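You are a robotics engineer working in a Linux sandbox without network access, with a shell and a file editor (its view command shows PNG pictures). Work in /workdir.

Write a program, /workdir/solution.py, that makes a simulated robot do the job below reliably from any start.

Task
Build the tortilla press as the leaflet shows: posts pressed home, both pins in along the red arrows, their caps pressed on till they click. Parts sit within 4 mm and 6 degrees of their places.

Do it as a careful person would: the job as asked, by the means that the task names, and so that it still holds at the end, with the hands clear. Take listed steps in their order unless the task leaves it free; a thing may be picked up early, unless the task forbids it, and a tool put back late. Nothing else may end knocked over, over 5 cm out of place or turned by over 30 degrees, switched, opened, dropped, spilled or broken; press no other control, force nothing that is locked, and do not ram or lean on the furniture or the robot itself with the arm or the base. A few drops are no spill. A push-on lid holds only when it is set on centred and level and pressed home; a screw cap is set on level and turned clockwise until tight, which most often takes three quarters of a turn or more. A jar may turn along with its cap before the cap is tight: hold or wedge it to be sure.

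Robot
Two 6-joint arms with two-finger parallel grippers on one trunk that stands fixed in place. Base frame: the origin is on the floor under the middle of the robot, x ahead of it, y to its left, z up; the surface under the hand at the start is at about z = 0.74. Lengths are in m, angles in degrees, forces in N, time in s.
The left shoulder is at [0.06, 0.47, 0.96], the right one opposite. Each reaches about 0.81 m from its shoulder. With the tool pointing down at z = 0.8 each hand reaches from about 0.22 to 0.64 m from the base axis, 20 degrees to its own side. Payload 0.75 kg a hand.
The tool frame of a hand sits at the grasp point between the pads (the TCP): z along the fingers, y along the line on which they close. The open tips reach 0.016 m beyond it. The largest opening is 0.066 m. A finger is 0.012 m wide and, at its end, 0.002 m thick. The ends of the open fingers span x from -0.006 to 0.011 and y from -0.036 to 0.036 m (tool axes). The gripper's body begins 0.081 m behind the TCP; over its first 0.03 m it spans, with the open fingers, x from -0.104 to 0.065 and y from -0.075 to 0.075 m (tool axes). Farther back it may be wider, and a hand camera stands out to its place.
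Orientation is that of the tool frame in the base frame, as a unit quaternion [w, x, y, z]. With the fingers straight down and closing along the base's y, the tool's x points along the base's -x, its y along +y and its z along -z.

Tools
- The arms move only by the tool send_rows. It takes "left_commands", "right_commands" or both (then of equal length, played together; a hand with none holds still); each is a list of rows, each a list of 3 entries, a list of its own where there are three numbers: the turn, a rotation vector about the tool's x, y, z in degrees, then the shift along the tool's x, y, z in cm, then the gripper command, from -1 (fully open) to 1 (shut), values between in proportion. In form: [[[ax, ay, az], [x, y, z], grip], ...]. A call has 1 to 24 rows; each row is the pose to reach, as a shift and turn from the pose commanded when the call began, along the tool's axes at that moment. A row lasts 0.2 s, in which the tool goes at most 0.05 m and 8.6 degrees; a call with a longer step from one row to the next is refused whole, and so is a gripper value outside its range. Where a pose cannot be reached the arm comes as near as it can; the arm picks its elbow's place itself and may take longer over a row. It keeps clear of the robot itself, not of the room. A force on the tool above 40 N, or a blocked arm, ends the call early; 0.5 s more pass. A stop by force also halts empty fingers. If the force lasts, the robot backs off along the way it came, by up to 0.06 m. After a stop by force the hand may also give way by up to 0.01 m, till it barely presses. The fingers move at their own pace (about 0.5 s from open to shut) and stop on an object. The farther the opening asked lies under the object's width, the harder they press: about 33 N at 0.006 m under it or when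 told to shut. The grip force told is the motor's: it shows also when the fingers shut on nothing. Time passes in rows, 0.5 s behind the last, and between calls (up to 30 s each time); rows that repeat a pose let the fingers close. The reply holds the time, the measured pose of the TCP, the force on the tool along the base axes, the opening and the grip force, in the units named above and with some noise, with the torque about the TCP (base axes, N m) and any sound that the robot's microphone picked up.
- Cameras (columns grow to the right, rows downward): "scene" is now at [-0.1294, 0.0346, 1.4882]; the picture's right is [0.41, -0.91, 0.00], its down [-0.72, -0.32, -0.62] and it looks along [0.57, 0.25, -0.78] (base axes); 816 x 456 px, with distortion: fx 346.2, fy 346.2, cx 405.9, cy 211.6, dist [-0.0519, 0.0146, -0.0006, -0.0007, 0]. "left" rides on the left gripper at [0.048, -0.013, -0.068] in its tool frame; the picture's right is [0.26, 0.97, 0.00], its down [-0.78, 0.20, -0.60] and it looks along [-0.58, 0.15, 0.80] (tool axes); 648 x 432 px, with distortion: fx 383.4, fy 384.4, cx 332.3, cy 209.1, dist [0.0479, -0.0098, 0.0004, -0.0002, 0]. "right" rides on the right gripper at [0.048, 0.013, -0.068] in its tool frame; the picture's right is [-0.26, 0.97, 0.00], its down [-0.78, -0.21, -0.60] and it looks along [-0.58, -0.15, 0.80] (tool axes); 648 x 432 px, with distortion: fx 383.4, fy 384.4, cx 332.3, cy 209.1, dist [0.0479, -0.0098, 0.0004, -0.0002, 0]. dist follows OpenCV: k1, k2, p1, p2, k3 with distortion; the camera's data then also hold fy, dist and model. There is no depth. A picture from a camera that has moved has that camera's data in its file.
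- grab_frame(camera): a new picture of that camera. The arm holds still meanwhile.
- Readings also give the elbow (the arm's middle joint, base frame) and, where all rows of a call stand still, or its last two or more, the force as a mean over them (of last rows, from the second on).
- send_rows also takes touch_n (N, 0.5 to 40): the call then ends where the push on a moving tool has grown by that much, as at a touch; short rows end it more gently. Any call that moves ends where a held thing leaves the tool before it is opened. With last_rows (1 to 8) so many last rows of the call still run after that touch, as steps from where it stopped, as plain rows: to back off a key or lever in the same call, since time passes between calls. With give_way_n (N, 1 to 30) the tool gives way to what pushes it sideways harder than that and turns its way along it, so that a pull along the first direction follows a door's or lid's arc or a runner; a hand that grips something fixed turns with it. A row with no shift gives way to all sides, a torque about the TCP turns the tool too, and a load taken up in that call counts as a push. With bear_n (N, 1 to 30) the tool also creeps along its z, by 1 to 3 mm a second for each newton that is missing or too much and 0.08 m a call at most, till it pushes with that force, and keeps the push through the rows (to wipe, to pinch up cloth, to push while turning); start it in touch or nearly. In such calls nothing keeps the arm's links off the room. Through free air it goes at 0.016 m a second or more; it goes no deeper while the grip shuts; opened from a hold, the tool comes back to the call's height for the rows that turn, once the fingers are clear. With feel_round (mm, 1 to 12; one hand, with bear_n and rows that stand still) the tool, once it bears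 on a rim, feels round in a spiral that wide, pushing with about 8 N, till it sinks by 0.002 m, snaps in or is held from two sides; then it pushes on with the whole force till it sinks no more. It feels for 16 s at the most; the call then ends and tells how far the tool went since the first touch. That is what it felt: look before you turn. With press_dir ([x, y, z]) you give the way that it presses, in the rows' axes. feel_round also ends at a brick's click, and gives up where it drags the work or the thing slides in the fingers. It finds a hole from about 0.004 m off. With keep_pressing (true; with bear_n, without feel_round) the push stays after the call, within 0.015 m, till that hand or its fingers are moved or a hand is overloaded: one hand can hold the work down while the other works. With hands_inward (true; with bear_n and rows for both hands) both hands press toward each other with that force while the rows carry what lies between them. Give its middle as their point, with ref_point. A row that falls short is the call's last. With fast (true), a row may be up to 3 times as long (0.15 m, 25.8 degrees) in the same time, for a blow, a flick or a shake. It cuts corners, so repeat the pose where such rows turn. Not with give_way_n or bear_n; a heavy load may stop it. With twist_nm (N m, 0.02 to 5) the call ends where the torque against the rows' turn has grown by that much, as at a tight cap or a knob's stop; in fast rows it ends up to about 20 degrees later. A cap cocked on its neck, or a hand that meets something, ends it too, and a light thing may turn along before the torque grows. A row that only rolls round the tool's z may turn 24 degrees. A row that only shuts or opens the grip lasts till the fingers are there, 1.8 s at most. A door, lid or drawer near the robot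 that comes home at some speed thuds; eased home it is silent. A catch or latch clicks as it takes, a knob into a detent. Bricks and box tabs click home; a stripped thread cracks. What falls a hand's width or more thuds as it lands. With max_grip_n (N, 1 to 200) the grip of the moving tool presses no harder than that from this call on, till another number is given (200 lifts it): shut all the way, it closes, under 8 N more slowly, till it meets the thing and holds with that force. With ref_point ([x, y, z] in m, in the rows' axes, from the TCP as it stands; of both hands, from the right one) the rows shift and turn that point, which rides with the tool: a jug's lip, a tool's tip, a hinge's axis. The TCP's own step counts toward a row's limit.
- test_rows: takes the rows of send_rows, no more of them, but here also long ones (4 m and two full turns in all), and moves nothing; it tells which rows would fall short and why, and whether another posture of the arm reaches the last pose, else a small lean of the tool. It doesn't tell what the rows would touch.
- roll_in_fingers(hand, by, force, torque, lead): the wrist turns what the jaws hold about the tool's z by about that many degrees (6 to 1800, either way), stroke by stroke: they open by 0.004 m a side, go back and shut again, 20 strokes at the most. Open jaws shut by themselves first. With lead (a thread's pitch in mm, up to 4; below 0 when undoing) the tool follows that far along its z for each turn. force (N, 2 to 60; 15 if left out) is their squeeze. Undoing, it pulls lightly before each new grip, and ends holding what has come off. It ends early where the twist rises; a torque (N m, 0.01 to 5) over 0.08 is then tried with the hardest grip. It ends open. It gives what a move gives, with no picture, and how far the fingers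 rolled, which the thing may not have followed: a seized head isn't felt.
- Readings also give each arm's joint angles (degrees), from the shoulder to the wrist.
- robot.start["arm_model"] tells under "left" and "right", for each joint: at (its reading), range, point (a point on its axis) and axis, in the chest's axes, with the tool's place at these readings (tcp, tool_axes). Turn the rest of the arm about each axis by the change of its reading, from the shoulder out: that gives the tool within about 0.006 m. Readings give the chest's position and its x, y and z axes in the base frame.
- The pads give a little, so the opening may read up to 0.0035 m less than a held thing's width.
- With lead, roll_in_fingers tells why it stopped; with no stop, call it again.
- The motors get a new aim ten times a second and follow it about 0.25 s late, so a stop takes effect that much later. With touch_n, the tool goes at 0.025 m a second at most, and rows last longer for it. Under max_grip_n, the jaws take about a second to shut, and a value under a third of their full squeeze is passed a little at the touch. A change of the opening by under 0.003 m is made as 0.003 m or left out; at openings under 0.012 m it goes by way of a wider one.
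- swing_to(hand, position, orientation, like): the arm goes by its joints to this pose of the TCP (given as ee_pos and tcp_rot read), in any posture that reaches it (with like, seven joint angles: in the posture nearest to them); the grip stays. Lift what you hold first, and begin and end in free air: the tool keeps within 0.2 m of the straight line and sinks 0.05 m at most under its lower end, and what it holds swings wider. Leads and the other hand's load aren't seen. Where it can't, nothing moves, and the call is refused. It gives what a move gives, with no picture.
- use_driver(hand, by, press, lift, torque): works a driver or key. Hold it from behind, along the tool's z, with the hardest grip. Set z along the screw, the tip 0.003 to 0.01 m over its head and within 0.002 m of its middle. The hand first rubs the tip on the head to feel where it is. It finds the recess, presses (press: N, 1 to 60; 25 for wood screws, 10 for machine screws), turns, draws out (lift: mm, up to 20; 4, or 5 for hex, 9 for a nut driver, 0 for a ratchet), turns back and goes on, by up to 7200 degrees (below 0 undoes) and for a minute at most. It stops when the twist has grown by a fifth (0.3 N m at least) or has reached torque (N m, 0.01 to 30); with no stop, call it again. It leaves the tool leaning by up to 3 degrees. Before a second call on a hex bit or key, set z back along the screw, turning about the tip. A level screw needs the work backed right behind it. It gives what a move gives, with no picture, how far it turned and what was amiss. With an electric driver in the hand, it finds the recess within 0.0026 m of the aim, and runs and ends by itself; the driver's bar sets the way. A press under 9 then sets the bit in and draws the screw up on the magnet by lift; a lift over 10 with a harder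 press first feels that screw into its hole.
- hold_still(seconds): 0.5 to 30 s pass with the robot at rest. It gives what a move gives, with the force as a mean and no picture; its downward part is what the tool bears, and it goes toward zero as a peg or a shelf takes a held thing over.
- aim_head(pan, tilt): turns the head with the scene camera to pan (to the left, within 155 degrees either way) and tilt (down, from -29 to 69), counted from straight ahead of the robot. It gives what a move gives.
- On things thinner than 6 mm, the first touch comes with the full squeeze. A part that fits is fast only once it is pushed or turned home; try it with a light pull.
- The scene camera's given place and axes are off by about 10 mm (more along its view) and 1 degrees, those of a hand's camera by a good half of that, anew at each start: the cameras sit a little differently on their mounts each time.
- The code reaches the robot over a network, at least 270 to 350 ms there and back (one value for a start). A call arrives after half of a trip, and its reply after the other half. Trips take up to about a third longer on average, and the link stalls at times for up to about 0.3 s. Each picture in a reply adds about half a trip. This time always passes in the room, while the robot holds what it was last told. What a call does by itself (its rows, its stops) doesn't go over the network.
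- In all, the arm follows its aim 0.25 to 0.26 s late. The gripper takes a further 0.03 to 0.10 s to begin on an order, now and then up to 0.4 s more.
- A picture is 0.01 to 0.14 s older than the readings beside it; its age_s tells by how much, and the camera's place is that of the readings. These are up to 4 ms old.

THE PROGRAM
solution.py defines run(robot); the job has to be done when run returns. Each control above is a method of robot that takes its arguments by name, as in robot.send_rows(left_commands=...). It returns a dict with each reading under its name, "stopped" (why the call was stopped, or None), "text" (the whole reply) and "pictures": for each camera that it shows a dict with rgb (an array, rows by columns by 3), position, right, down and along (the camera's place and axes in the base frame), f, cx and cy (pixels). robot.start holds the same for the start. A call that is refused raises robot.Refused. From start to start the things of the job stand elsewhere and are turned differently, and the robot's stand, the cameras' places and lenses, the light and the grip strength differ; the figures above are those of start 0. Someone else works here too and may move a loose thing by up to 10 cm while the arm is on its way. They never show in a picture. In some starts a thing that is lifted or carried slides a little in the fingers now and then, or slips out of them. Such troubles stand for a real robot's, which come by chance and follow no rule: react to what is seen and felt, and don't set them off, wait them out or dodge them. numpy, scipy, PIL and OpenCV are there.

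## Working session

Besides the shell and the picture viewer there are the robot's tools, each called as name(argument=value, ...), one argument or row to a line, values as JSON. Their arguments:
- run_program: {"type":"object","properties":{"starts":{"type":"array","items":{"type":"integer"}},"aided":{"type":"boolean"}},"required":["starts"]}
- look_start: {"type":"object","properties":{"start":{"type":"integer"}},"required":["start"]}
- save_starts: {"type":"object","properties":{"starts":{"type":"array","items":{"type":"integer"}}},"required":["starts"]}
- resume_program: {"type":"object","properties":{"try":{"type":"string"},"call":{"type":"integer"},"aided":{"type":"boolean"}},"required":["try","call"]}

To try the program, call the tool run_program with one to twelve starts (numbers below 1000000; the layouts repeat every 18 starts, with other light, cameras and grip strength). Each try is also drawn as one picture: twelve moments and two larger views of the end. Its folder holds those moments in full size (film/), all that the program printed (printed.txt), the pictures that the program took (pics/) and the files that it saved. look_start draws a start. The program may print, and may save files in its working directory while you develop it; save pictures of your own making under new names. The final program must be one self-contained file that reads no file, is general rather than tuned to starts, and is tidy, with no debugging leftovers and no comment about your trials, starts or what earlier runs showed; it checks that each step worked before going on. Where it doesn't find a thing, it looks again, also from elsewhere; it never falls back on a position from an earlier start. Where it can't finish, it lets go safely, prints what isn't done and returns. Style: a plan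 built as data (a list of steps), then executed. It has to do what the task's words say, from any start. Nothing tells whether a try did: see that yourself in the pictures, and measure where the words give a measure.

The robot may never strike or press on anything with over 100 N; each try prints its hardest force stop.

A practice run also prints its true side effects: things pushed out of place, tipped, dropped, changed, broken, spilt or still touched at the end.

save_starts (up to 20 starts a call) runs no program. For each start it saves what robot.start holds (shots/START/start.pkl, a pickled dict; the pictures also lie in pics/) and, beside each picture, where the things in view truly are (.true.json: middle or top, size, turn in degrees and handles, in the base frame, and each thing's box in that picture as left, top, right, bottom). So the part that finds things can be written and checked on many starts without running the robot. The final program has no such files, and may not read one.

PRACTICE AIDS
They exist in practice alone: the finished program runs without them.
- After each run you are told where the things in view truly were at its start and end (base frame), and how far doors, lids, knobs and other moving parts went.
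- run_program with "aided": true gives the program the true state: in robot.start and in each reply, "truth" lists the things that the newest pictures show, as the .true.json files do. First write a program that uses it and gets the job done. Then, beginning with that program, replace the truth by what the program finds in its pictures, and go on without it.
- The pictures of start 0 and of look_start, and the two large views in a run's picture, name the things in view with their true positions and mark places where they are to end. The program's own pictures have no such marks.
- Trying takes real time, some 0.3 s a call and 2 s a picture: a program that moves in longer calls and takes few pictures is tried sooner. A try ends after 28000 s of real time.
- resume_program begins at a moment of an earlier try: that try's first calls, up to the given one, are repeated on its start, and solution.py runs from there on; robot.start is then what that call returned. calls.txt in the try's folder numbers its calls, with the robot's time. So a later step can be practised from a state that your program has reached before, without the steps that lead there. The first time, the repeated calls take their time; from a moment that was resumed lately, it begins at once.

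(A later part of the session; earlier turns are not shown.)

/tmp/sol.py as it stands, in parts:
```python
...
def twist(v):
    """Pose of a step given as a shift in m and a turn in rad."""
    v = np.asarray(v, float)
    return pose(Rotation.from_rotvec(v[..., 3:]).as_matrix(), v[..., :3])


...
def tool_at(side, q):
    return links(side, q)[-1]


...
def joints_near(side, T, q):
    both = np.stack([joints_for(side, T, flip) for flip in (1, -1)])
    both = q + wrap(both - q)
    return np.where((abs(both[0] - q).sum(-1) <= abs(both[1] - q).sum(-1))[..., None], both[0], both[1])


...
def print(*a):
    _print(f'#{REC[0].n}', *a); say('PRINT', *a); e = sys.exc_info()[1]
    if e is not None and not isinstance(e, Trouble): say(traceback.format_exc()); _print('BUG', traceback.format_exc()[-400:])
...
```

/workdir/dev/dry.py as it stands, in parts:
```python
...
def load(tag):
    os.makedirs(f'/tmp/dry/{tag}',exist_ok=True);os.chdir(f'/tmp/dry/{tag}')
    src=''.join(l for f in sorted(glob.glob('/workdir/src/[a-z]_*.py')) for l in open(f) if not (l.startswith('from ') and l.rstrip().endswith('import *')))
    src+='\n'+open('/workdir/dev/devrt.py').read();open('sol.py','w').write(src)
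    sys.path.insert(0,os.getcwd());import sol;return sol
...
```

run_program(
  starts=[152,154,170,172,188,190,206,208],
  aided=true,
)

```text
start 152: the program ran to its end; ended at 640 s after 331 calls; force stops 0; side effects: press plate is still touched; picture: runs/028_start152/film.png
truly, at the start (base frame, m): tortilla press base middle [0.498, -0.068, 0.757], turned -93.0 degrees; press plate middle [0.577, 0.131, 0.761], turned -88.0 degrees; lever middle [0.562, 0.302, 0.751], turned -71.0 degrees; steel pin middle [0.463, -0.326, 0.757], turned -28.0 degrees; steel pin middle [0.42, -0.303, 0.757], turned -28.0 degrees; short post middle [0.504, -0.2, 0.75], turned 179.0 degrees; short post middle [0.724, -0.287, 0.75], turned 95.0 degrees; tall post middle [0.617, -0.272, 0.75], turned 76.0 degrees; tall post middle [0.381, -0.231, 0.75], turned -158.0 degrees; red cap middle [0.418, -0.409, 0.756], turned -28.0 degrees; red cap middle [0.376, -0.386, 0.756], turned -28.0 degrees; pin rest middle [0.43, -0.338, 0.748], turned -118.0 degrees
truly, at the end (base frame, m): tortilla press base middle [0.407, -0.024, 0.757], turned -80.0 degrees; press plate middle [0.429, -0.055, 0.823], turned -82.0 degrees; lever middle [0.556, 0.323, 0.751], turned -83.0 degrees; steel pin middle [0.463, -0.326, 0.757], turned -28.0 degrees; steel pin middle [0.42, -0.303, 0.757], turned -28.0 degrees; short post middle [0.512, 0.023, 0.788], turned -81.0 degrees; short post middle [0.522, -0.034, 0.788], turned -80.0 degrees; tall post middle [0.292, -0.014, 0.799], turned -80.0 degrees; tall post middle [0.301, -0.072, 0.799], turned -80.0 degrees; red cap middle [0.418, -0.409, 0.756], turned -28.0 degrees; red cap middle [0.376, -0.386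, 0.756], turned -28.0 degrees; pin rest middle [0.43, -0.338, 0.748], turned -118.0 degrees
#272 plate: the arm did not get to its posture: stopped in row 9 (left hand): the arm was blocked; the commanded pose is now the measured one
#323 plate: a pose is out of reach
#323 plate: a pose is out of reach
#325 plate: the arm did not get to its posture: stopped in row 7 (left hand): the arm was blocked; the commanded pose is now the measured one
#328 plate: the arm was stopped: stopped (left hand): the arm was blocked; the commanded pose is now the measured one
#330 plate: the arm did not get to its posture: stopped in row 9 (left hand): the arm was blocked; the commanded pose is now the measured one
#331 plate: there is no clear way for the arm
#331 clear the left hand: there is no clear way for the arm
#331 clear the left hand: there is no clear way for the arm
#331 clear the left hand: there is no clear way for the arm
#331 clear the left hand: there is no clear way for the arm
#331 clear the left hand: there is no clear way for the arm
#331 clear the left hand: there is no clear way for the arm
#331 clear the left hand: there is no clear way for the arm
#331 Not done: plate, plate pin, plate cap, lever, lever pin, lever cap, look the press over

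start 154: the program ran to its end; ended at 711 s after 361 calls; force stops 0; side effects: none; picture: runs/028_start154/film.png
truly, at the start (base frame, m): tortilla press base middle [0.542, -0.054, 0.757], turned -100.0 degrees; press plate middle [0.586, 0.206, 0.761], turned 156.0 degrees; lever middle [0.59, 0.388, 0.751], turned -83.0 degrees; steel pin middle [0.421, -0.265, 0.757], turned -17.0 degrees; steel pin middle [0.375, -0.251, 0.757], turned -17.0 degrees; short post middle [0.667, -0.348, 0.75], turned 13.0 degrees; short post middle [0.535, -0.339, 0.75], turned -1.0 degrees; tall post middle [0.529, -0.227, 0.75], turned 168.0 degrees; tall post middle [0.661, -0.244, 0.75], turned -156.0 degrees; red cap middle [0.394, -0.355, 0.756], turned -17.0 degrees; red cap middle [0.348, -0.341, 0.756], turned -17.0 degrees; pin rest middle [0.391, -0.283, 0.748], turned -107.0 degrees
truly, at the end (base frame, m): tortilla press base middle [0.42, 0.004, 0.757], turned -93.0 degrees; press plate middle [0.44, 0.004, 0.795], turned -93.0 degrees; lever middle [0.59, 0.388, 0.751], turned -83.0 degrees; steel pin middle [0.421, -0.265, 0.757], turned -17.0 degrees; steel pin middle [0.375, -0.251, 0.757], turned -17.0 degrees; short post middle [0.53, -0.03, 0.788], turned -93.0 degrees; short post middle [0.533, 0.028, 0.788], turned -93.0 degrees; tall post middle [0.31, 0.039, 0.799], turned -93.0 degrees; tall post middle [0.307, -0.019, 0.799], turned -93.0 degrees; red cap middle [0.394, -0.355, 0.756], turned -17.0 degrees; red cap middle [0.348, -0.341, 0.756], turned -17.0 degrees; leaflet middle [0.874, -0.093, 0.873], turned -98.0 degrees; pin rest middle [0.391, -0.283, 0.748], turned -107.0 degrees
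#226 second tall post: the tall post lies otherwise than expected

start 170: the program ran to its end; ended at 687 s after 369 calls; force stops 0; side effects: none; picture: runs/028_start170/film.png
truly, at the start (base frame, m): tortilla press base middle [0.498, -0.068, 0.757], turned -93.0 degrees; press plate middle [0.577, 0.131, 0.761], turned -88.0 degrees; lever middle [0.562, 0.302, 0.751], turned -71.0 degrees; steel pin middle [0.463, -0.326, 0.757], turned -28.0 degrees; steel pin middle [0.42, -0.303, 0.757], turned -28.0 degrees; short post middle [0.504, -0.2, 0.75], turned 179.0 degrees; short post middle [0.724, -0.287, 0.75], turned 95.0 degrees; tall post middle [0.617, -0.272, 0.75], turned 76.0 degrees; tall post middle [0.381, -0.231, 0.75], turned -158.0 degrees; red cap middle [0.418, -0.409, 0.756], turned -28.0 degrees; red cap middle [0.376, -0.386, 0.756], turned -28.0 degrees; pin rest middle [0.43, -0.338, 0.748], turned -118.0 degrees
truly, at the end (base frame, m): tortilla press base middle [0.405, -0.009, 0.757], turned -87.0 degrees; press plate middle [0.424, -0.007, 0.795], turned -88.0 degrees; lever middle [0.558, 0.312, 0.751], turned -78.0 degrees; steel pin middle [0.463, -0.326, 0.757], turned -28.0 degrees; steel pin middle [0.42, -0.303, 0.757], turned -28.0 degrees; short post middle [0.515, 0.026, 0.788], turned -87.0 degrees; short post middle [0.518, -0.032, 0.788], turned -87.0 degrees; tall post middle [0.291, 0.015, 0.799], turned -87.0 degrees; tall post middle [0.294, -0.043, 0.799], turned -87.0 degrees; red cap middle [0.418, -0.409, 0.756], turned -28.0 degrees; red cap middle [0.376, -0.386, 0.756], turned -28.0 degrees; pin rest middle [0.43, -0.338, 0.748], turned -118.0 degrees; leaflet middle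 [0.877, 0.0, 0.873], turned -87.0 degrees

start 172: the program ran to its end; ended at 660 s after 335 calls; force stops 0; side effects: none; picture: runs/028_start172/film.png
truly, at the start (base frame, m): tortilla press base middle [0.542, -0.054, 0.757], turned -100.0 degrees; press plate middle [0.586, 0.206, 0.761], turned 156.0 degrees; lever middle [0.59, 0.388, 0.751], turned -83.0 degrees; steel pin middle [0.421, -0.265, 0.757], turned -17.0 degrees; steel pin middle [0.375, -0.251, 0.757], turned -17.0 degrees; short post middle [0.667, -0.348, 0.75], turned 13.0 degrees; short post middle [0.535, -0.339, 0.75], turned -1.0 degrees; tall post middle [0.529, -0.227, 0.75], turned 168.0 degrees; tall post middle [0.661, -0.244, 0.75], turned -156.0 degrees; red cap middle [0.394, -0.355, 0.756], turned -17.0 degrees; red cap middle [0.348, -0.341, 0.756], turned -17.0 degrees; pin rest middle [0.391, -0.283, 0.748], turned -107.0 degrees
truly, at the end (base frame, m): tortilla press base middle [0.421, 0.002, 0.757], turned -94.0 degrees; press plate middle [0.442, 0.001, 0.795], turned -94.0 degrees; lever middle [0.59, 0.388, 0.751], turned -83.0 degrees; steel pin middle [0.421, -0.265, 0.757], turned -17.0 degrees; steel pin middle [0.375, -0.251, 0.757], turned -17.0 degrees; short post middle [0.53, -0.035, 0.788], turned -94.0 degrees; short post middle [0.534, 0.023, 0.788], turned -94.0 degrees; tall post middle [0.311, 0.038, 0.799], turned -94.0 degrees; tall post middle [0.307, -0.019, 0.799], turned -94.0 degrees; red cap middle [0.394, -0.355, 0.756], turned -17.0 degrees; red cap middle [0.348, -0.341, 0.756], turned -17.0 degrees; pin rest middle [0.391, -0.283, 0.748], turned -107.0 degrees; leaflet middle [0.874, -0.093, 0.873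], turned -98.0 degrees

start 188: the program ran to its end; ended at 734 s after 373 calls; force stops 0; side effects: none; picture: runs/028_start188/film.png
truly, at the start (base frame, m): tortilla press base middle [0.498, -0.068, 0.757], turned -93.0 degrees; press plate middle [0.577, 0.131, 0.761], turned -88.0 degrees; lever middle [0.562, 0.302, 0.751], turned -71.0 degrees; steel pin middle [0.463, -0.326, 0.757], turned -28.0 degrees; steel pin middle [0.42, -0.303, 0.757], turned -28.0 degrees; short post middle [0.504, -0.2, 0.75], turned 179.0 degrees; short post middle [0.724, -0.286, 0.75], turned 95.0 degrees; tall post middle [0.617, -0.272, 0.75], turned 76.0 degrees; tall post middle [0.381, -0.231, 0.75], turned -158.0 degrees; red cap middle [0.418, -0.409, 0.756], turned -28.0 degrees; red cap middle [0.376, -0.386, 0.756], turned -28.0 degrees; pin rest middle [0.43, -0.338, 0.748], turned -118.0 degrees
truly, at the end (base frame, m): tortilla press base middle [0.407, -0.023, 0.757], turned -79.0 degrees; press plate middle [0.426, -0.018, 0.795], turned -79.0 degrees; lever middle [0.559, 0.312, 0.751], turned -77.0 degrees; steel pin middle [0.463, -0.326, 0.757], turned -28.0 degrees; steel pin middle [0.42, -0.303, 0.757], turned -28.0 degrees; short post middle [0.512, 0.027, 0.788], turned -79.0 degrees; short post middle [0.523, -0.03, 0.788], turned -79.0 degrees; tall post middle [0.292, -0.016, 0.799], turned -79.0 degrees; tall post middle [0.303, -0.073, 0.799], turned -80.0 degrees; red cap middle [0.418, -0.409, 0.756], turned -28.0 degrees; red cap middle [0.376, -0.386, 0.756], turned -28.0 degrees; leaflet middle [0.877, 0.0, 0.873], turned -87.0 degrees; pin rest middle [0.43, -0.338, 0.748], turned -118.0 degrees
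#59 first short post: the short post slipped out of the right hand
#73 first short post: the short post slipped out of the right hand
#88 first short post: the short post slipped out of the right hand
#315 plate: the arm did not get to its posture: stopped in row 9 (left hand): the arm was blocked; the commanded pose is now the measured one

start 190: the program ran to its end; ended at 731 s after 389 calls; force stops 0; side effects: none; picture: runs/028_start190/film.png
truly, at the start (base frame, m): tortilla press base middle [0.542, -0.054, 0.757], turned -100.0 degrees; press plate middle [0.586, 0.206, 0.761], turned 156.0 degrees; lever middle [0.59, 0.388, 0.751], turned -83.0 degrees; steel pin middle [0.421, -0.265, 0.757], turned -17.0 degrees; steel pin middle [0.375, -0.251, 0.757], turned -17.0 degrees; short post middle [0.667, -0.348, 0.75], turned 13.0 degrees; short post middle [0.535, -0.338, 0.75], turned -1.0 degrees; tall post middle [0.529, -0.227, 0.75], turned 168.0 degrees; tall post middle [0.661, -0.243, 0.75], turned -156.0 degrees; red cap middle [0.394, -0.355, 0.756], turned -17.0 degrees; red cap middle [0.348, -0.341, 0.756], turned -17.0 degrees; pin rest middle [0.391, -0.283, 0.748], turned -107.0 degrees
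truly, at the end (base frame, m): tortilla press base middle [0.415, 0.002, 0.757], turned -94.0 degrees; press plate middle [0.434, 0.001, 0.795], turned -94.0 degrees; lever middle [0.59, 0.388, 0.751], turned -83.0 degrees; steel pin middle [0.421, -0.265, 0.757], turned -17.0 degrees; steel pin middle [0.375, -0.251, 0.757], turned -17.0 degrees; short post middle [0.524, -0.035, 0.788], turned -94.0 degrees; short post middle [0.529, 0.023, 0.788], turned -94.0 degrees; tall post middle [0.305, 0.039, 0.799], turned -94.0 degrees; tall post middle [0.301, -0.019, 0.799], turned -95.0 degrees; red cap middle [0.394, -0.355, 0.756], turned -17.0 degrees; red cap middle [0.348, -0.341, 0.756], turned -17.0 degrees; pin rest middle [0.391, -0.283, 0.748], turned -107.0 degrees; leaflet middle [0.874, -0.093, 0.873], turned -98.0 degrees
#364 plate: the plate is 0.2 mm short of its place and 2.8 mm aside

start 206: the program ran to its end; ended at 655 s after 347 calls; force stops 0; side effects: none; picture: runs/028_start206/film.png
truly, at the start (base frame, m): tortilla press base middle [0.498, -0.068, 0.757], turned -93.0 degrees; press plate middle [0.577, 0.131, 0.761], turned -88.0 degrees; lever middle [0.562, 0.302, 0.751], turned -71.0 degrees; steel pin middle [0.463, -0.326, 0.757], turned -28.0 degrees; steel pin middle [0.42, -0.303, 0.757], turned -28.0 degrees; short post middle [0.504, -0.2, 0.75], turned 179.0 degrees; short post middle [0.724, -0.286, 0.75], turned 95.0 degrees; tall post middle [0.617, -0.272, 0.75], turned 76.0 degrees; tall post middle [0.381, -0.231, 0.75], turned -158.0 degrees; red cap middle [0.418, -0.409, 0.756], turned -28.0 degrees; red cap middle [0.376, -0.386, 0.756], turned -28.0 degrees; pin rest middle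 [0.43, -0.338, 0.748], turned -118.0 degrees
truly, at the end (base frame, m): tortilla press base middle [0.411, -0.017, 0.757], turned -89.0 degrees; press plate middle [0.431, -0.015, 0.795], turned -89.0 degrees; lever middle [0.558, 0.312, 0.751], turned -77.0 degrees; steel pin middle [0.463, -0.326, 0.757], turned -28.0 degrees; steel pin middle [0.42, -0.303, 0.757], turned -28.0 degrees; short post middle [0.523, 0.014, 0.788], turned -89.0 degrees; short post middle [0.524, -0.044, 0.788], turned -89.0 degrees; tall post middle [0.299, 0.01, 0.799], turned -89.0 degrees; tall post middle [0.3, -0.048, 0.799], turned -89.0 degrees; red cap middle [0.418, -0.409, 0.756], turned -28.0 degrees; red cap middle [0.376, -0.386, 0.756], turned -28.0 degrees; leaflet middle [0.877, 0.0, 0.873], turned -87.0 degrees; pin rest middle [0.43, -0.338, 0.748], turned -118.0 degrees

start 208: the program ran to its end; ended at 731 s after 401 calls; force stops 0; side effects: none; picture: runs/028_start208/film.png
truly, at the start (base frame, m): tortilla press base middle [0.542, -0.054, 0.757], turned -100.0 degrees; press plate middle [0.586, 0.206, 0.761], turned 156.0 degrees; lever middle [0.59, 0.388, 0.751], turned -83.0 degrees; steel pin middle [0.421, -0.265, 0.757], turned -17.0 degrees; steel pin middle [0.375, -0.251, 0.757], turned -17.0 degrees; short post middle [0.667, -0.348, 0.75], turned 13.0 degrees; short post middle [0.535, -0.338, 0.75], turned -1.0 degrees; tall post middle [0.529, -0.227, 0.75], turned 168.0 degrees; tall post middle [0.661, -0.243, 0.75], turned -156.0 degrees; red cap middle [0.394, -0.355, 0.756], turned -17.0 degrees; red cap middle [0.348, -0.341, 0.756], turned -17.0 degrees; pin rest middle [0.391, -0.283, 0.748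], turned -107.0 degrees
truly, at the end (base frame, m): tortilla press base middle [0.417, 0.005, 0.757], turned -93.0 degrees; press plate middle [0.437, 0.005, 0.795], turned -93.0 degrees; lever middle [0.59, 0.388, 0.751], turned -83.0 degrees; steel pin middle [0.421, -0.265, 0.757], turned -17.0 degrees; steel pin middle [0.375, -0.251, 0.757], turned -17.0 degrees; short post middle [0.527, -0.03, 0.788], turned -94.0 degrees; short post middle [0.531, 0.028, 0.788], turned -93.0 degrees; tall post middle [0.307, 0.04, 0.799], turned -93.0 degrees; tall post middle [0.304, -0.018, 0.799], turned -93.0 degrees; red cap middle [0.394, -0.355, 0.756], turned -17.0 degrees; red cap middle [0.348, -0.341, 0.756], turned -17.0 degrees; pin rest middle [0.391, -0.283, 0.748], turned -107.0 degrees; leaflet middle [0.874, -0.093, 0.873], turned -98.0 degrees
#377 plate: the plate is 0.4 mm short of its place and 2.2 mm aside
```

```bash
cd /workdir && cat > dev/sh <<'E'
#!/bin/bash
# usage: sh run from to [width]
awk -v a=$2 -v b=$3 '{n=substr($1,2)+0} n>=a&&n<=b' /workdir/runs/$1/log.txt | grep -Ev '^#[0-9]+ +(scene|left|right) +[a-z 0-9]+: ' | sed -E 's/ +/ /g; s/\[ /[/g' | cut -c1-${4:-200}
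E
chmod +x dev/sh; cat /tmp/j95.py; dev/sh 028_start152 245 331
```

```text
import sys;sys.path.insert(0,'/workdir/dev');from dry import *
S=load('f');np.set_printoptions(suppress=True,linewidth=200,precision=2)
run,side,a,b=sys.argv[1],sys.argv[2],int(sys.argv[3]),int(sys.argv[4])
L=pickle.load(open(f'/workdir/runs/{run}/log.pkl','rb'));aim=None
for i,(n,k,r) in enumerate(L[:b]):
    if n=='swing_to' and k['hand']==side and not isinstance(r,str): aim=np.delete(k['like'],2);q=np.delete(r[side+'_joint angles'],2)
    if n=='send_rows' and side+'_commands' in k and aim is not None:
        T=S.tool_at(side,aim);qs=[S.joints_near(side,T@S.twist(np.r_[np.array(p)/100,np.radians(t)]),aim) for t,p,g in k[side+'_commands']]
        new=np.delete(r[side+'_joint angles'],2)
        if i>=a: print(i,len(qs),'lead',qs[-2]-aim,'end',qs[-1]-aim,'moved',new-q,'q-aim',new-qs[-1],'F',r[side+'_ft_force'],r['stopped'] or '')
        aim,q=qs[-1],new
#245 < settle 0.37 
#246 < advance (0.011 0.5) met -0.0 out 10.6 aside 0.6 deg 0.2 [-0.4 0.6 10.6 -0.1 -0.1 -0.1] right p [288.8 -83.1 843.8] F [-0.7, -0.3, -0.9] op 0.0312 
#248 < inspect out 10.3 aside 0.7 deg 0.3 [0.6 0.4 10.3 -0.1 -0.3 -0.2] 
#249 < advance (0) met 2.0 out 0.7 aside 0.6 deg 0.3 [0.2 -0.5 0.7 -0.3 0.1 -0.1] right p [288.2 -83.7 833.8] F [-0.5, -2.5, 2.0] op 0.0312 
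#250 < push [-0. 0. 8.] right p [288.2 -83.7 833.3] F [-0.5, -0.5, 6.4] op 0.0312 
#251 TEXT heard: snap
#251 < push [-0. 0. 14.] right p [287.8 -84.1 832.1] F [-2.5, -9.4, 14.7] op 0.0312 
#252 < push [0. 0. 0.] right p [287.9 -84.3 832.4] F [-3.2, -6.2, 3.2] op 0.0312 
#252 > finish (left right) 0.003
#252 > let_go right base
#253 < push [0. 0. 0.] right p [288. -84.3 833. ] F [-1.3, -4.2, 2.7] op 0.0312 
#253 > back_off right 0.0412
#258 < inspect out 0.2 aside 0.0 deg 0.3 [0.1 -0. 0.2 -0. 0.3 -0.1] 
#258 ======== 6 plate t=500.8 cpu=50
#258 > begin plate[0. 0. 34.]
#258 > take_stock
#258 < route left 1 [0. -40. 122. 0. 98. 0.] 
#259 < route right 1 [0. -40. 122. 0. 98. 0.] 
#261 > centre_base 9
#261 > lift_and_centre plate plate[0. 0. 34.]
#261 < picks left plate 0.6 n 9 
#261 < placings left plate 5.3 n 1 
#261 < picks right plate inf n 0 
#261 < placings right plate 0.3 n 8 
#261 > offer (plate) plate[0. 0. 34.] (left right)
#261 > bring (plate) plate[0. 0. 34.] (left right)
#261 < placings left plate 5.3 n 1 
#261 < placings right plate 0.3 n 8 
#261 > pick_for (plate) {left right}
#261 < picks left plate 0.6 n 9 
#261 < picks right plate inf n 0 
#261 < picks left plate 0.2 n 20 
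#261 < picks right plate inf n 0 
#261 < by_table 6.472 
#261 < transfers 9.472 
#261 > pick left plate G[-0. 7. 40. -116. 116. 20.] [554. 130. 740. 0. -0. -88.] [39. 46. 63. -15. 57. 48.]
#261 > close_on left plate G[-0. 7. 40. -116. 116. 20.] [39. 46. 63. -15. 57. 48.]
#262 < route left 1 [39. 46. 63. -15. 57. 48.] 
#263 > confirm left plate
#265 > confirm left plate
#268 < settle 0.61 
#269 < hold left p [561.1 130. 781.3] F [2.6, -2.5, 0.4] op 0.0357 off [0.1 -0. 0.5 -0. -0.3 0. ] 
#270 STOPPED stopped in row 8 (left hand): the arm was blocked; the commanded pose is now the measured one
#271 < placings left plate inf n 0 
#271 < picks left plate 0.2 n 10 
#271 < picks right plate inf n 0 
#271 < by_table 5.86 
#271 < transfers 8.86 
#271 > set_down left plate [529. 440. 740. -0. -0. -90.] [4. 25. 104. -3. 33. 6.]
#271 < route left 2 [4. 25. 104. -3. 33. 6.] 
#272 STOPPED stopped in row 9 (left hand): the arm was blocked; the commanded pose is now the measured one
#272 PRINT plate: the arm did not get to its posture: stopped in row 9 (left hand): the arm was blocked; the commanded pose is now the measured one
#272 > recover
#272 > begin plate[0. 0. 34.]
#272 > take_stock
#273 > centre_base 2.25
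#273 < best_slide 2.039 
#273 < best_slide 2.039 
#273 > slide_base [..] right G[-29. 109. 63. -101. 101. 42.] [57. 47. 68. -51. 52. 88.]
#273 > stand_aside left
#273 < route left 2 [21. 11. 109. -16. 55. 63.] 
#276 > close_on right base G[-29. 109. 63. -101. 101. 42.] [57. 47. 68. -51. 52. 88.]
#277 < route right 1 [57. 47. 68. -51. 52. 88.] 
#278 > confirm right base
#280 > confirm right base
#284 < settle 0.88 
#287 < push [0. 0. 0.] right p [503.5 23.6 798.7] F [2.9, 3.9, 0.5] op 0.0189 
#287 > back_off right 0.03
#291 > take_stock
#291 < route right 1 [0. -40. 122. 0. 98. 0.] 
#293 > lift_and_centre plate plate[0. 0. 34.]
#293 > offer (plate) plate[0. 0. 34.] (left right)
#293 > bring (plate) plate[0. 0. 34.] (left right)
#293 < placings left plate 1.7 n 2 
#293 < placings right plate 0.3 n 6 
#293 < placings left plate 2.0 n 1 
#293 < route left 1 [60. 56. 35. -17. 83. 71.] 
#296 < inspect out 96.3 aside 3.8 deg 6.0 [2.6 5.8 86.5 5.1 -3.2 0. ] 
#298 < route right 1 [20. 59. 44. 67. 85. 59.] 
#299 < take_view True 
#299 > enter left plate plate[0. 0. 34.] (right left)
#299 > line_up left plate plate[0. 0. 34.] 0.0315 (right left) [0. 0. 0.]
#301 < inspect out 44.0 aside 0.9 deg 1.0 [1. 1. 43.4 0.3 -0.9 0.4] 
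#307 < settle 0.66 
#309 < inspect out 41.1 aside 0.4 deg 4.7 [-1.6 1.7 32.8 4.3 1.9 -0.6] 
#315 < settle 3.05 
#317 < inspect out 44.7 aside 1.5 deg 4.4 [2. 2.6 36.2 4.4 -0. 0.3] 
#323 < settle 6.88 
#323 PRINT plate: a pose is out of reach
#323 > recover
#323 PRINT plate: a pose is out of reach
#323 > recover
#323 > lay_down_and_forget
#323 > set_aside plate ()
#323 < picks left plate 0.1 n 9 
#323 < picks right plate inf n 0 
#323 < by_table 0.2757 
#323 > set_down left plate [409. 440. 740. -0. -0. -90.] [5. 14. 121. -0. 40. 6.]
#323 < route right 1 [0. -40. 122. 0. 98. 0.] 
#324 < route left 3 [5. 14. 121. -0. 40. 6.] 
#325 STOPPED stopped in row 7 (left hand): the arm was blocked; the commanded pose is now the measured one
#325 PRINT plate: the arm did not get to its posture: stopped in row 7 (left hand): the arm was blocked; the commanded pose is now the measured one
#325 > recover
#325 > begin plate[0. 0. 34.]
#325 > take_stock
#326 > centre_base 0.6923
#326 < best_slide 0.3674 
#326 < best_slide 0.3674 
#326 > slide_base [..] right G[36. -112. 94. -0. -165. -0.] [53. 17. 100. 14. 53. 126.]
#326 > stand_aside left
#326 < route left 3 [18. 16. 101. -8. 65. 87.] 
#328 STOPPED stopped (left hand): the arm was blocked; the commanded pose is now the measured one
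#328 PRINT plate: the arm was stopped: stopped (left hand): the arm was blocked; the commanded pose is now the measured one
#328 > recover
#328 > begin plate[0. 0. 34.]
#328 > take_stock
#329 > centre_base 0.5625
#329 < best_slide 0.3661 
#329 < best_slide 0.3661 
#329 > slide_base [..] right G[36. -112. 94. -0. -165. -0.] [53. 17. 100. 14. 53. 126.]
#329 > stand_aside left
#329 < route left 3 [20. 11. 109. -13. 53. 95.] 
#330 STOPPED stopped in row 9 (left hand): the arm was blocked; the commanded pose is now the measured one
#330 PRINT plate: the arm did not get to its posture: stopped in row 9 (left hand): the arm was blocked; the commanded pose is now the measured one
#330 > recover
#330 > begin plate[0. 0. 34.]
#330 > take_stock
#331 > centre_base 0.4737
#331 < best_slide 0.3653 
#331 < best_slide 0.3653 
#331 > slide_base [..] right G[36. -112. 94. -0. -165. -0.] [53. 17. 100. 14. 53. 126.]
#331 > stand_aside left
#331 PRINT plate: there is no clear way for the arm
#331 > set_aside plate ()
#331 < picks left plate 0.2 n 9 
#331 < picks right plate inf n 0 
#331 < by_table 0.303 
#331 > set_down left plate [449. 440. 740. -0. -0. -90.] [4. 19. 112. -0. 44. 5.]
#331 PRINT clear the left hand: there is no clear way for the arm
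#331 > recover
#331 > set_aside plate ()
#331 < picks left plate 0.2 n 9 
#331 < picks right plate inf n 0 
#331 < by_table 0.303 
#331 > set_down left plate [449. 440. 740. -0. -0. -90.] [4. 19. 112. -0. 44. 5.]
#331 PRINT clear the left hand: there is no clear way for the arm
#331 > recover
#331 > set_aside plate ()
#331 < picks left plate 0.1 n 9 
#331 < picks right plate inf n 0 
#331 < by_table 0.2756 
#331 > set_down left plate [409. 440. 740. -0. -0. -90.] [5. 13. 121. -0. 40. 6.]
#331 PRINT clear the left hand: there is no clear way for the arm
#331 > recover
#331 > lay_down_and_forget
#331 > set_aside plate ()
#331 < picks left plate 0.2 n 9 
#331 < picks right plate inf n 0 
#331 < by_table 0.303 
#331 > set_down left plate [449. 440. 740. -0. -0. -90.] [4. 19. 112. -0. 44. 5.]
#331 PRINT clear the left hand: there is no clear way for the arm
#331 > recover
#331 > set_aside plate ()
#331 < picks left plate 0.1 n 9 
#331 < picks right plate inf n 0 
#331 < by_table 0.2756 
#331 > set_down left plate [409. 440. 740. -0. -0. -90.] [5. 13. 121. -0. 40. 6.]
#331 PRINT clear the left hand: there is no clear way for the arm
#331 > recover
#331 > set_aside plate ()
#331 < picks left plate 0.1 n 9 
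#331 < picks right plate inf n 0 
#331 < by_table 0.2756 
#331 > set_down left plate [409. 440. 740. -0. -0. -90.] [5. 13. 121. -0. 40. 6.]
#331 PRINT clear the left hand: there is no clear way for the arm
#331 > recover
#331 > set_aside plate ()
#331 < picks left plate 0.1 n 9 
#331 < picks right plate inf n 0 
#331 < by_table 0.2756 
#331 > set_down left plate [409. 440. 740. -0. -0. -90.] [5. 13. 121. -0. 40. 6.]
#331 PRINT clear the left hand: there is no clear way for the arm
#331 PRINT Not done: plate, plate pin, plate cap, lever, lever pin, lever cap, look the press over
#331 END 639.5 cpu=66
```

```bash
cd /workdir && cat > dev/joints.py <<'E'
import sys;sys.path.insert(0,'/workdir/dev');from dry import *
S=load('f');np.set_printoptions(suppress=True,linewidth=250,precision=1)
run,side,a,b=sys.argv[1],sys.argv[2],int(sys.argv[3]),int(sys.argv[4])
L=pickle.load(open(f'/workdir/runs/{run}/log.pkl','rb'));aim=None
for i,(n,k,r) in enumerate(L[:b+1]):
    if isinstance(r,str) or side+'_ee_pos' not in r: continue
    new=np.delete(r[side+'_joint angles'],2)
    if n=='swing_to' and k['hand']==side:
        aim=np.delete(k['like'],2)
        if i>=a: print(i,'swing aim',aim,'q',new,'q-aim',new-aim,'F',r[side+'_ft_force'],(r['stopped'] or '')[:50])
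        if r['stopped']: aim=new
    if n=='send_rows' and side+'_commands' in k and aim is not None:
        T=S.tool_at(side,aim);qs=[S.joints_near(side,T@S.twist(np.r_[np.array(p)/100,np.radians(t)]),aim) for t,p,g in k[side+'_commands']]
        if i>=a: print(i,len(qs),'from',aim,'to',qs[-1],'q',new,'q-aim',new-qs[-1],'p',np.array(r[side+'_ee_pos'])*1e3,'F',r[side+'_ft_force'],'M',r[side+'_ft_torque'],(r['stopped'] or '')[:50])
        aim=new if r['stopped'] else qs[-1]
E
python3 dev/joints.py 028_start152 left 262 331; python3 dev/joints.py 028_start188 left 305 320
```

```text
262 3 from [  0.7 -39.8 120.8  -2.5  98.3  -2.2] to [  0.7 -39.8 120.8  -2.5  98.3  -2.2] q [  0.7 -39.1 120.8  -2.4  98.2  -2.2] q-aim [-0.   0.7  0.   0.1 -0.1 -0. ] p [ 214.5  476.4 1073.8] F [2.1, -0.9, 0.9] M [0.01, -0.13, 0.0] 
263 swing aim [ 39.8  44.8  61.3 -18.2  57.3  45.4] q [ 39.7  45.3  61.7 -17.9  58.1  45.2] q-aim [-0.1  0.5  0.4  0.3  0.8 -0.2] F [-6.8, 6.3, 0.8] 
265 9 from [ 39.8  44.8  61.3 -18.2  57.3  45.4] to [ 39.6  49.1  61.2 -18.7  53.5  46.4] q [ 39.6  51.   61.1 -18.5  53.9  46.4] q-aim [ 0.   1.9 -0.1  0.2  0.4  0. ] p [554.9 126.5 803.8] F [-1.8, 1.0, -0.4] M [-0.04, -0.09, -0.04] 
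267 7 from [ 39.6  49.1  61.2 -18.7  53.5  46.4] to [ 39.1  52.5  58.7 -18.8  52.4  46.1] q [ 39.1  54.5  58.3 -18.5  52.8  45.7] q-aim [-0.   2.  -0.4  0.3  0.4 -0.4] p [563.8 125.5 783.5] F [4.3, -2.9, -1.0] M [0.07, 0.13, 0.08] 
268 5 from [ 39.1  52.5  58.7 -18.8  52.4  46.1] to [ 39.1  52.8  58.1 -18.6  53.1  46. ] q [ 39.1  54.6  58.3 -18.5  53.3  45.9] q-aim [-0.   1.8  0.2  0.1  0.2 -0.1] p [562.2 127.1 781.9] F [3.9, -3.7, -1.8] M [0.12, 0.11, 0.04] 
269 3 from [ 39.1  52.8  58.1 -18.6  53.1  46. ] to [ 39.1  52.8  58.1 -18.6  53.1  46. ] q [ 39.1  54.6  58.4 -18.4  53.2  45.9] q-aim [-0.   1.8  0.3  0.2  0.1 -0.1] p [562.2 126.9 782. ] F [2.6, -2.5, 0.4] M [0.27, -0.18, 0.1] 
270 8 from [ 39.1  52.8  58.1 -18.6  53.1  46. ] to [ 39.1  47.9  56.5 -17.8  58.1  44.2] q [ 39.1  54.5  56.9 -17.3  57.9  44.2] q-aim [-0.   6.6  0.4  0.5 -0.2 -0. ] p [555.9 132.5 786.7] F [1.1, -0.7, -2.8] M [0.05, 0.05, 0.0] stopped in row 8 (left hand): the arm was blocked;
272 9 from [ 39.1  54.5  56.9 -17.3  57.9  44.2] to [ 32.3  43.8  65.3 -15.2  54.2  36.7] q [ 32.9  50.8  64.7 -14.9  54.2  37.6] q-aim [ 0.6  7.  -0.6  0.3  0.   0.9] p [568.6 190.8 782.5] F [1.5, -0.9, -3.2] M [0.09, 0.11, 0.0] stopped in row 9 (left hand): the arm was blocked;
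274 13 from [ 32.9  50.8  64.7 -14.9  54.2  37.6] to [ 28.9  27.1  85.2 -14.1  54.8  47.8] q [ 29.4  29.3  85.5 -14.5  54.6  48.2] q-aim [ 0.5  2.2  0.3 -0.4 -0.2  0.4] p [524.4 254.8 875.2] F [7.8, -5.0, -7.2] M [0.08, 0.09, 0.02] 
275 swing aim [ 28.9  24.9  85.  -14.2  54.8  47.8] q [ 29.   28.4  85.5 -14.   54.7  47.6] q-aim [ 0.1  3.5  0.5  0.2 -0.1 -0.2] F [4.2, -2.9, -7.8] 
276 13 from [ 28.9  24.9  85.  -14.2  54.8  47.8] to [ 21.6  10.1 107.3 -19.2  54.8  61. ] q [ 21.7  13.1 107.5 -18.8  54.7  60.6] q-aim [ 0.1  3.   0.2  0.4 -0.1 -0.4] p [455.4 369.6 894.3] F [7.2, -3.4, -6.5] M [0.09, 0.13, 0.04] 
294 24 from [ 21.6  10.1 107.3 -19.2  54.8  61. ] to [ 48.6  40.   56.7 -19.9  74.5  66.3] q [ 48.4  41.1  57.1 -19.5  75.   66.1] q-aim [-0.2  1.1  0.4  0.4  0.5 -0.2] p [482.7  90.5 916.8] F [-7.6, 7.9, -5.8] M [-0.07, -0.13, -0.06] 
295 12 from [ 48.6  40.   56.7 -19.9  74.5  66.3] to [ 60.9  53.7  33.5 -20.3  83.5  68.8] q [ 60.7  55.   34.  -19.6  83.7  68.6] q-aim [-0.2  1.3  0.5  0.7  0.2 -0.2] p [414.3 -25.1 902. ] F [-4.4, 8.4, -5.4] M [-0.02, 0.05, 0.02] 
297 9 from [ 60.9  53.7  33.5 -20.3  83.5  68.8] to [ 59.7  60.4  26.4 -16.3  87.   66.6] q [ 59.6  61.6  28.5 -15.8  86.1  66.8] q-aim [-0.1  1.2  2.1  0.5 -0.9  0.2] p [413.5 -24.4 857.7] F [-5.6, 10.0, -5.1] M [-0.17, 0.0, -0.04] 
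302 6 from [ 59.7  60.4  26.4 -16.3  87.   66.6] to [ 59.7  60.6  26.9 -16.3  86.4  66.5] q [ 59.6  62.4  28.4 -15.9  86.1  66.5] q-aim [-0.1  1.8  1.5  0.4 -0.3 -0. ] p [413.  -23.5 850.2] F [5.2, -7.4, -4.8] M [0.13, 0.09, 0.08] 
303 5 from [ 59.7  60.6  26.9 -16.3  86.4  66.5] to [ 59.6  60.   27.7 -16.2  86.   66.3] q [ 59.6  62.6  29.8 -15.9  85.4  66.3] q-aim [ 0.   2.6  2.1  0.3 -0.6 -0. ] p [411.6 -21.4 841.1] F [6.2, -13.1, -4.4] M [0.18, 0.01, 0.04] 
304 5 from [ 59.6  60.   27.7 -16.2  86.   66.3] to [ 59.7  59.8  28.9 -16.6  85.   66.7] q [ 59.6  62.4  30.7 -16.2  84.1  66.7] q-aim [-0.1  2.6  1.8  0.4 -0.9  0. ] p [412.8 -22.1 838.4] F [8.4, -14.5, -4.4] M [0.16, -0.13, -0.06] 
305 5 from [ 59.7  59.8  28.9 -16.6  85.   66.7] to [ 59.8  59.5  29.8 -16.9  84.3  67.1] q [ 59.6  62.4  29.6 -16.4  84.4  67.1] q-aim [-0.2  2.9 -0.2  0.5  0.1  0. ] p [414.6 -24.7 844.1] F [-0.2, -0.1, -5.0] M [0.03, 0.07, 0.0] 
306 5 from [ 59.8  59.5  29.8 -16.9  84.3  67.1] to [ 59.8  59.7  28.9 -16.7  85.   67. ] q [ 59.8  62.5  27.9 -16.1  85.9  66.7] q-aim [ 0.   2.8 -1.   0.6  0.9 -0.3] p [413.4 -26.1 852. ] F [-3.2, 4.8, -4.8] M [-0.06, -0.04, -0.02] 
307 5 from [ 59.8  59.7  28.9 -16.7  85.   67. ] to [ 59.6  60.2  27.3 -16.2  86.3  66.5] q [ 59.7  63.3  27.1 -15.8  86.9  66.3] q-aim [ 0.1  3.1 -0.2  0.4  0.6 -0.2] p [412.1 -24.1 848.1] F [0.2, -0.8, -6.3] M [0.03, -0.02, 0.0] 
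310 5 from [ 59.6  60.2  27.3 -16.2  86.3  66.5] to [ 58.   61.   25.3 -11.4  87.3  65.2] q [ 58.1  63.7  25.6 -11.1  87.5  65. ] q-aim [ 0.1  2.7  0.3  0.3  0.2 -0.2] p [413.6 -24.4 847.6] F [1.4, -1.9, -6.5] M [-0.06, -0.11, -0.03] 
311 5 from [ 58.   61.   25.3 -11.4  87.3  65.2] to [ 58.1  61.1  24.9 -11.3  87.6  65.2] q [ 58.1  63.6  26.5 -11.1  87.2  65.2] q-aim [ 0.   2.5  1.6  0.2 -0.4  0. ] p [412.6 -22.9 843.6] F [0.5, -1.5, -6.8] M [-0.09, -0.03, -0.03] 
312 5 from [ 58.1  61.1  24.9 -11.3  87.6  65.2] to [ 58.1  60.9  25.9 -11.4  87.   65.3] q [ 58.1  63.3  28.3 -11.3  85.9  65.4] q-aim [ 0.   2.4  2.4  0.1 -1.1  0.1] p [412.2 -21.6 837.2] F [0.3, -1.3, -6.8] M [-0.11, -0.13, -0.07] 
313 5 from [ 58.1  60.9  25.9 -11.4  87.   65.3] to [ 58.2  60.3  27.5 -11.8  85.7  65.5] q [ 58.3  63.2  28.6 -11.6  85.6  65.9] q-aim [ 0.1  2.9  1.1  0.2 -0.1  0.4] p [411.1 -22.8 837. ] F [0.3, -0.1, -7.0] M [-0.07, -0.05, -0.01] 
314 5 from [ 58.2  60.3  27.5 -11.8  85.7  65.5] to [ 58.2  60.2  27.8 -12.   85.5  65.7] q [ 58.3  63.3  27.5 -11.8  85.8  65.7] q-aim [ 0.1  3.1 -0.3  0.2  0.3  0. ] p [413.7 -24.7 842.7] F [-0.8, 2.0, -6.3] M [-0.1, 0.01, -0.02] 
315 5 from [ 58.2  60.2  27.8 -12.   85.5  65.7] to [ 58.2  60.5  26.9 -11.9  86.2  65.6] q [ 58.2  63.4  25.7 -11.5  87.2  65.4] q-aim [-0.   2.9 -1.2  0.4  1.  -0.2] p [414.1 -25.8 851. ] F [0.4, -0.3, -4.1] M [0.05, 0.11, 0.04] 
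318 5 from [ 58.2  60.5  26.9 -11.9  86.2  65.6] to [56.7 65.  17.1 -7.6 92.4 63.2] q [56.8 68.4 18.1 -7.4 92.  63. ] q-aim [ 0.1  3.4  1.   0.2 -0.4 -0.2] p [413.4 -21.9 835. ] F [5.5, -8.6, -8.8] M [0.1, -0.04, -0.22] 
319 5 from [56.7 65.  17.1 -7.6 92.4 63.2] to [56.9 65.1 17.3 -8.  92.1 63.5] q [57.2 67.4 22.5 -7.7 89.3 63.3] q-aim [ 0.3  2.3  5.2  0.3 -2.8 -0.2] p [409.2 -22.  823.3] F [9.9, -17.7, -6.9] M [0.08, 0.0, -0.23] 
320 5 from [56.9 65.1 17.3 -8.  92.1 63.5] to [57.2 63.6 21.4 -8.6 89.3 64.1] q [57.2 67.3 22.  -8.3 89.2 63.6] q-aim [ 0.   3.7  0.6  0.3 -0.1 -0.5] p [411.9 -23.1 826.8] F [0.2, -0.6, -8.7] M [-0.16, -0.07, -0.12] 
321 5 from [57.2 63.6 21.4 -8.6 89.3 64.1] to [57.2 63.7 21.  -8.8 89.5 64.2] q [57.2 66.8 22.8 -8.5 88.8 63.8] q-aim [ 0.   3.1  1.8  0.3 -0.7 -0.4] p [412.4 -22.5 828.2] F [8.2, -14.5, -6.3] M [0.09, -0.02, -0.13] 
322 5 from [57.2 63.7 21.  -8.8 89.5 64.2] to [57.2 63.2 21.8 -8.9 89.1 64.2] q [57.2 66.6 21.6 -8.6 89.7 64. ] q-aim [ 0.   3.4 -0.2  0.3  0.6 -0.2] p [413.5 -23.5 836.2] F [-2.3, 2.2, -6.1] M [-0.12, -0.17, -0.02] 
323 5 from [57.2 63.2 21.8 -8.9 89.1 64.2] to [57.1 63.4 20.8 -8.6 89.9 64. ] q [57.1 66.5 17.8 -8.4 91.8 63.6] q-aim [ 0.   3.1 -3.   0.2  1.9 -0.4] p [416.5 -27.1 858. ] F [-2.5, 3.1, -5.2] M [-0.09, -0.05, 0.02] 
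325 10 from [57.1 63.4 20.8 -8.6 89.9 64. ] to [ 57.4  51.1  24.6 -11.7  90.2  62.2] q [ 57.3  65.7  24.2 -10.2  89.4  62.9] q-aim [-0.1 14.6 -0.4  1.5 -0.8  0.7] p [414.3 -15.9 833.1] F [4.4, -8.0, -2.3] M [0.22, -0.16, -0.05] stopped in row 7 (left hand): the arm was blocked;
327 9 from [ 57.3  65.7  24.2 -10.2  89.4  62.9] to [ 56.7  57.9  26.3 -11.3  77.6  66.9] q [57.8 65.1 24.1 -9.8 79.8 67. ] q-aim [ 1.1  7.2 -2.2  1.5  2.2  0.1] p [427.1 -49.7 844.2] F [0.5, -10.6, -13.3] M [-0.08, 0.22, 0.09] 
328 swing aim [ 56.4  56.6  24.6 -11.6  79.4  66.9] q [ 57.8  64.8  25.3 -10.   79.2  66.4] q-aim [ 1.4  8.2  0.7  1.6 -0.2 -0.5] F [3.1, -6.0, -0.8] stopped (left hand): the arm was blocked; the comm
330 17 from [ 57.8  64.8  25.3 -10.   79.2  66.4] to [60.1 47.  27.9 -7.2 77.  63.9] q [58.6 64.7 24.9 -8.5 79.3 64.9] q-aim [-1.5 17.7 -3.  -1.3  2.3  1. ] p [415.8 -56.7 842.9] F [-0.5, 2.4, -4.0] M [-0.05, 0.02, -0.04] stopped in row 9 (left hand): the arm was blocked;
306 3 from [  0.6 -40.1 121.1  -2.5  98.3  -2.1] to [  0.6 -40.1 121.1  -2.5  98.3  -2.1] q [  0.9 -39.3 121.2  -2.6  98.2  -1.8] q-aim [ 0.3  0.8  0.1 -0.1 -0.1  0.3] p [ 212.7  476.7 1072.9] F [2.8, -0.1, -0.3] M [0.06, -0.14, -0.01] 
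307 swing aim [ 39.8  45.1  60.6 -18.1  57.9  45.4] q [ 39.7  45.6  61.2 -17.9  58.3  45. ] q-aim [-0.1  0.5  0.6  0.2  0.4 -0.4] F [-6.2, 6.1, 0.7] 
309 9 from [ 39.8  45.1  60.6 -18.1  57.9  45.4] to [ 39.6  49.4  60.9 -18.7  53.7  46.4] q [ 39.6  51.2  61.  -18.6  53.7  46.5] q-aim [ 0.   1.8  0.1  0.1 -0.   0.1] p [555.9 127.1 802.4] F [1.3, -2.0, -0.8] M [-0.01, -0.06, 0.0] 
311 7 from [ 39.6  49.4  60.9 -18.7  53.7  46.4] to [ 39.1  52.7  58.4 -18.8  52.7  46.2] q [ 39.1  54.8  58.3 -18.7  52.8  46.1] q-aim [ 0.   2.1 -0.1  0.1  0.1 -0.1] p [563.5 126.2 781.3] F [5.9, -5.3, -1.3] M [0.12, 0.14, 0.08] 
312 3 from [ 39.1  52.7  58.4 -18.8  52.7  46.2] to [ 39.1  52.7  58.4 -18.8  52.7  46.2] q [ 39.1  54.7  58.3 -18.6  52.9  46. ] q-aim [ 0.   2.  -0.1  0.2  0.2 -0.2] p [563.4 126.5 781.2] F [3.6, -2.5, 0.7] M [0.25, -0.21, 0.08] 
313 8 from [ 39.1  52.7  58.4 -18.8  52.7  46.2] to [ 39.1  48.   56.5 -18.   57.8  44.3] q [ 39.1  54.6  57.2 -17.7  57.7  44.1] q-aim [-0.   6.6  0.7  0.3 -0.1 -0.2] p [555.9 133.5 785. ] F [1.8, -0.7, -2.8] M [0.08, 0.07, 0.03] stopped in row 7 (left hand): the arm was blocked;
315 14 from [ 39.1  54.6  57.2 -17.7  57.7  44.1] to [ 35.5  34.1  70.1 -21.   55.8  50.6] q [ 37.7  51.7  63.8 -18.9  56.2  48. ] q-aim [ 2.2 17.6 -6.3  2.1  0.4 -2.6] p [548.7 160.6 780.7] F [0.0, 1.3, -0.6] M [-0.17, 0.2, -0.05] stopped in row 9 (left hand): the arm was blocked;
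317 19 from [ 37.7  51.7  63.8 -18.9  56.2  48. ] to [ 27.4  20.7  89.  -21.2  58.6  60.3] q [ 27.6  22.5  89.6 -20.7  58.   60.1] q-aim [ 0.2  1.8  0.6  0.5 -0.6 -0.2] p [518.8 297.9 914.7] F [7.8, -4.2, -6.6] M [-0.09, -0.1, -0.03] 
318 swing aim [ 27.5  18.7  89.  -20.8  58.2  60.2] q [ 27.6  22.1  89.6 -20.7  58.2  60.1] q-aim [ 0.1  3.4  0.6  0.1  0.  -0.1] F [4.5, -3.1, -7.4] 
319 10 from [ 27.5  18.7  89.  -20.8  58.2  60.2] to [ 23.   11.5 105.6 -22.   58.7  71.9] q [ 23.2  14.4 105.7 -21.5  58.6  71.5] q-aim [ 0.2  2.9  0.1  0.5 -0.1 -0.4] p [454.7 369.2 895.9] F [6.6, -2.4, -7.6] M [-0.11, -0.14, 0.0] 
```

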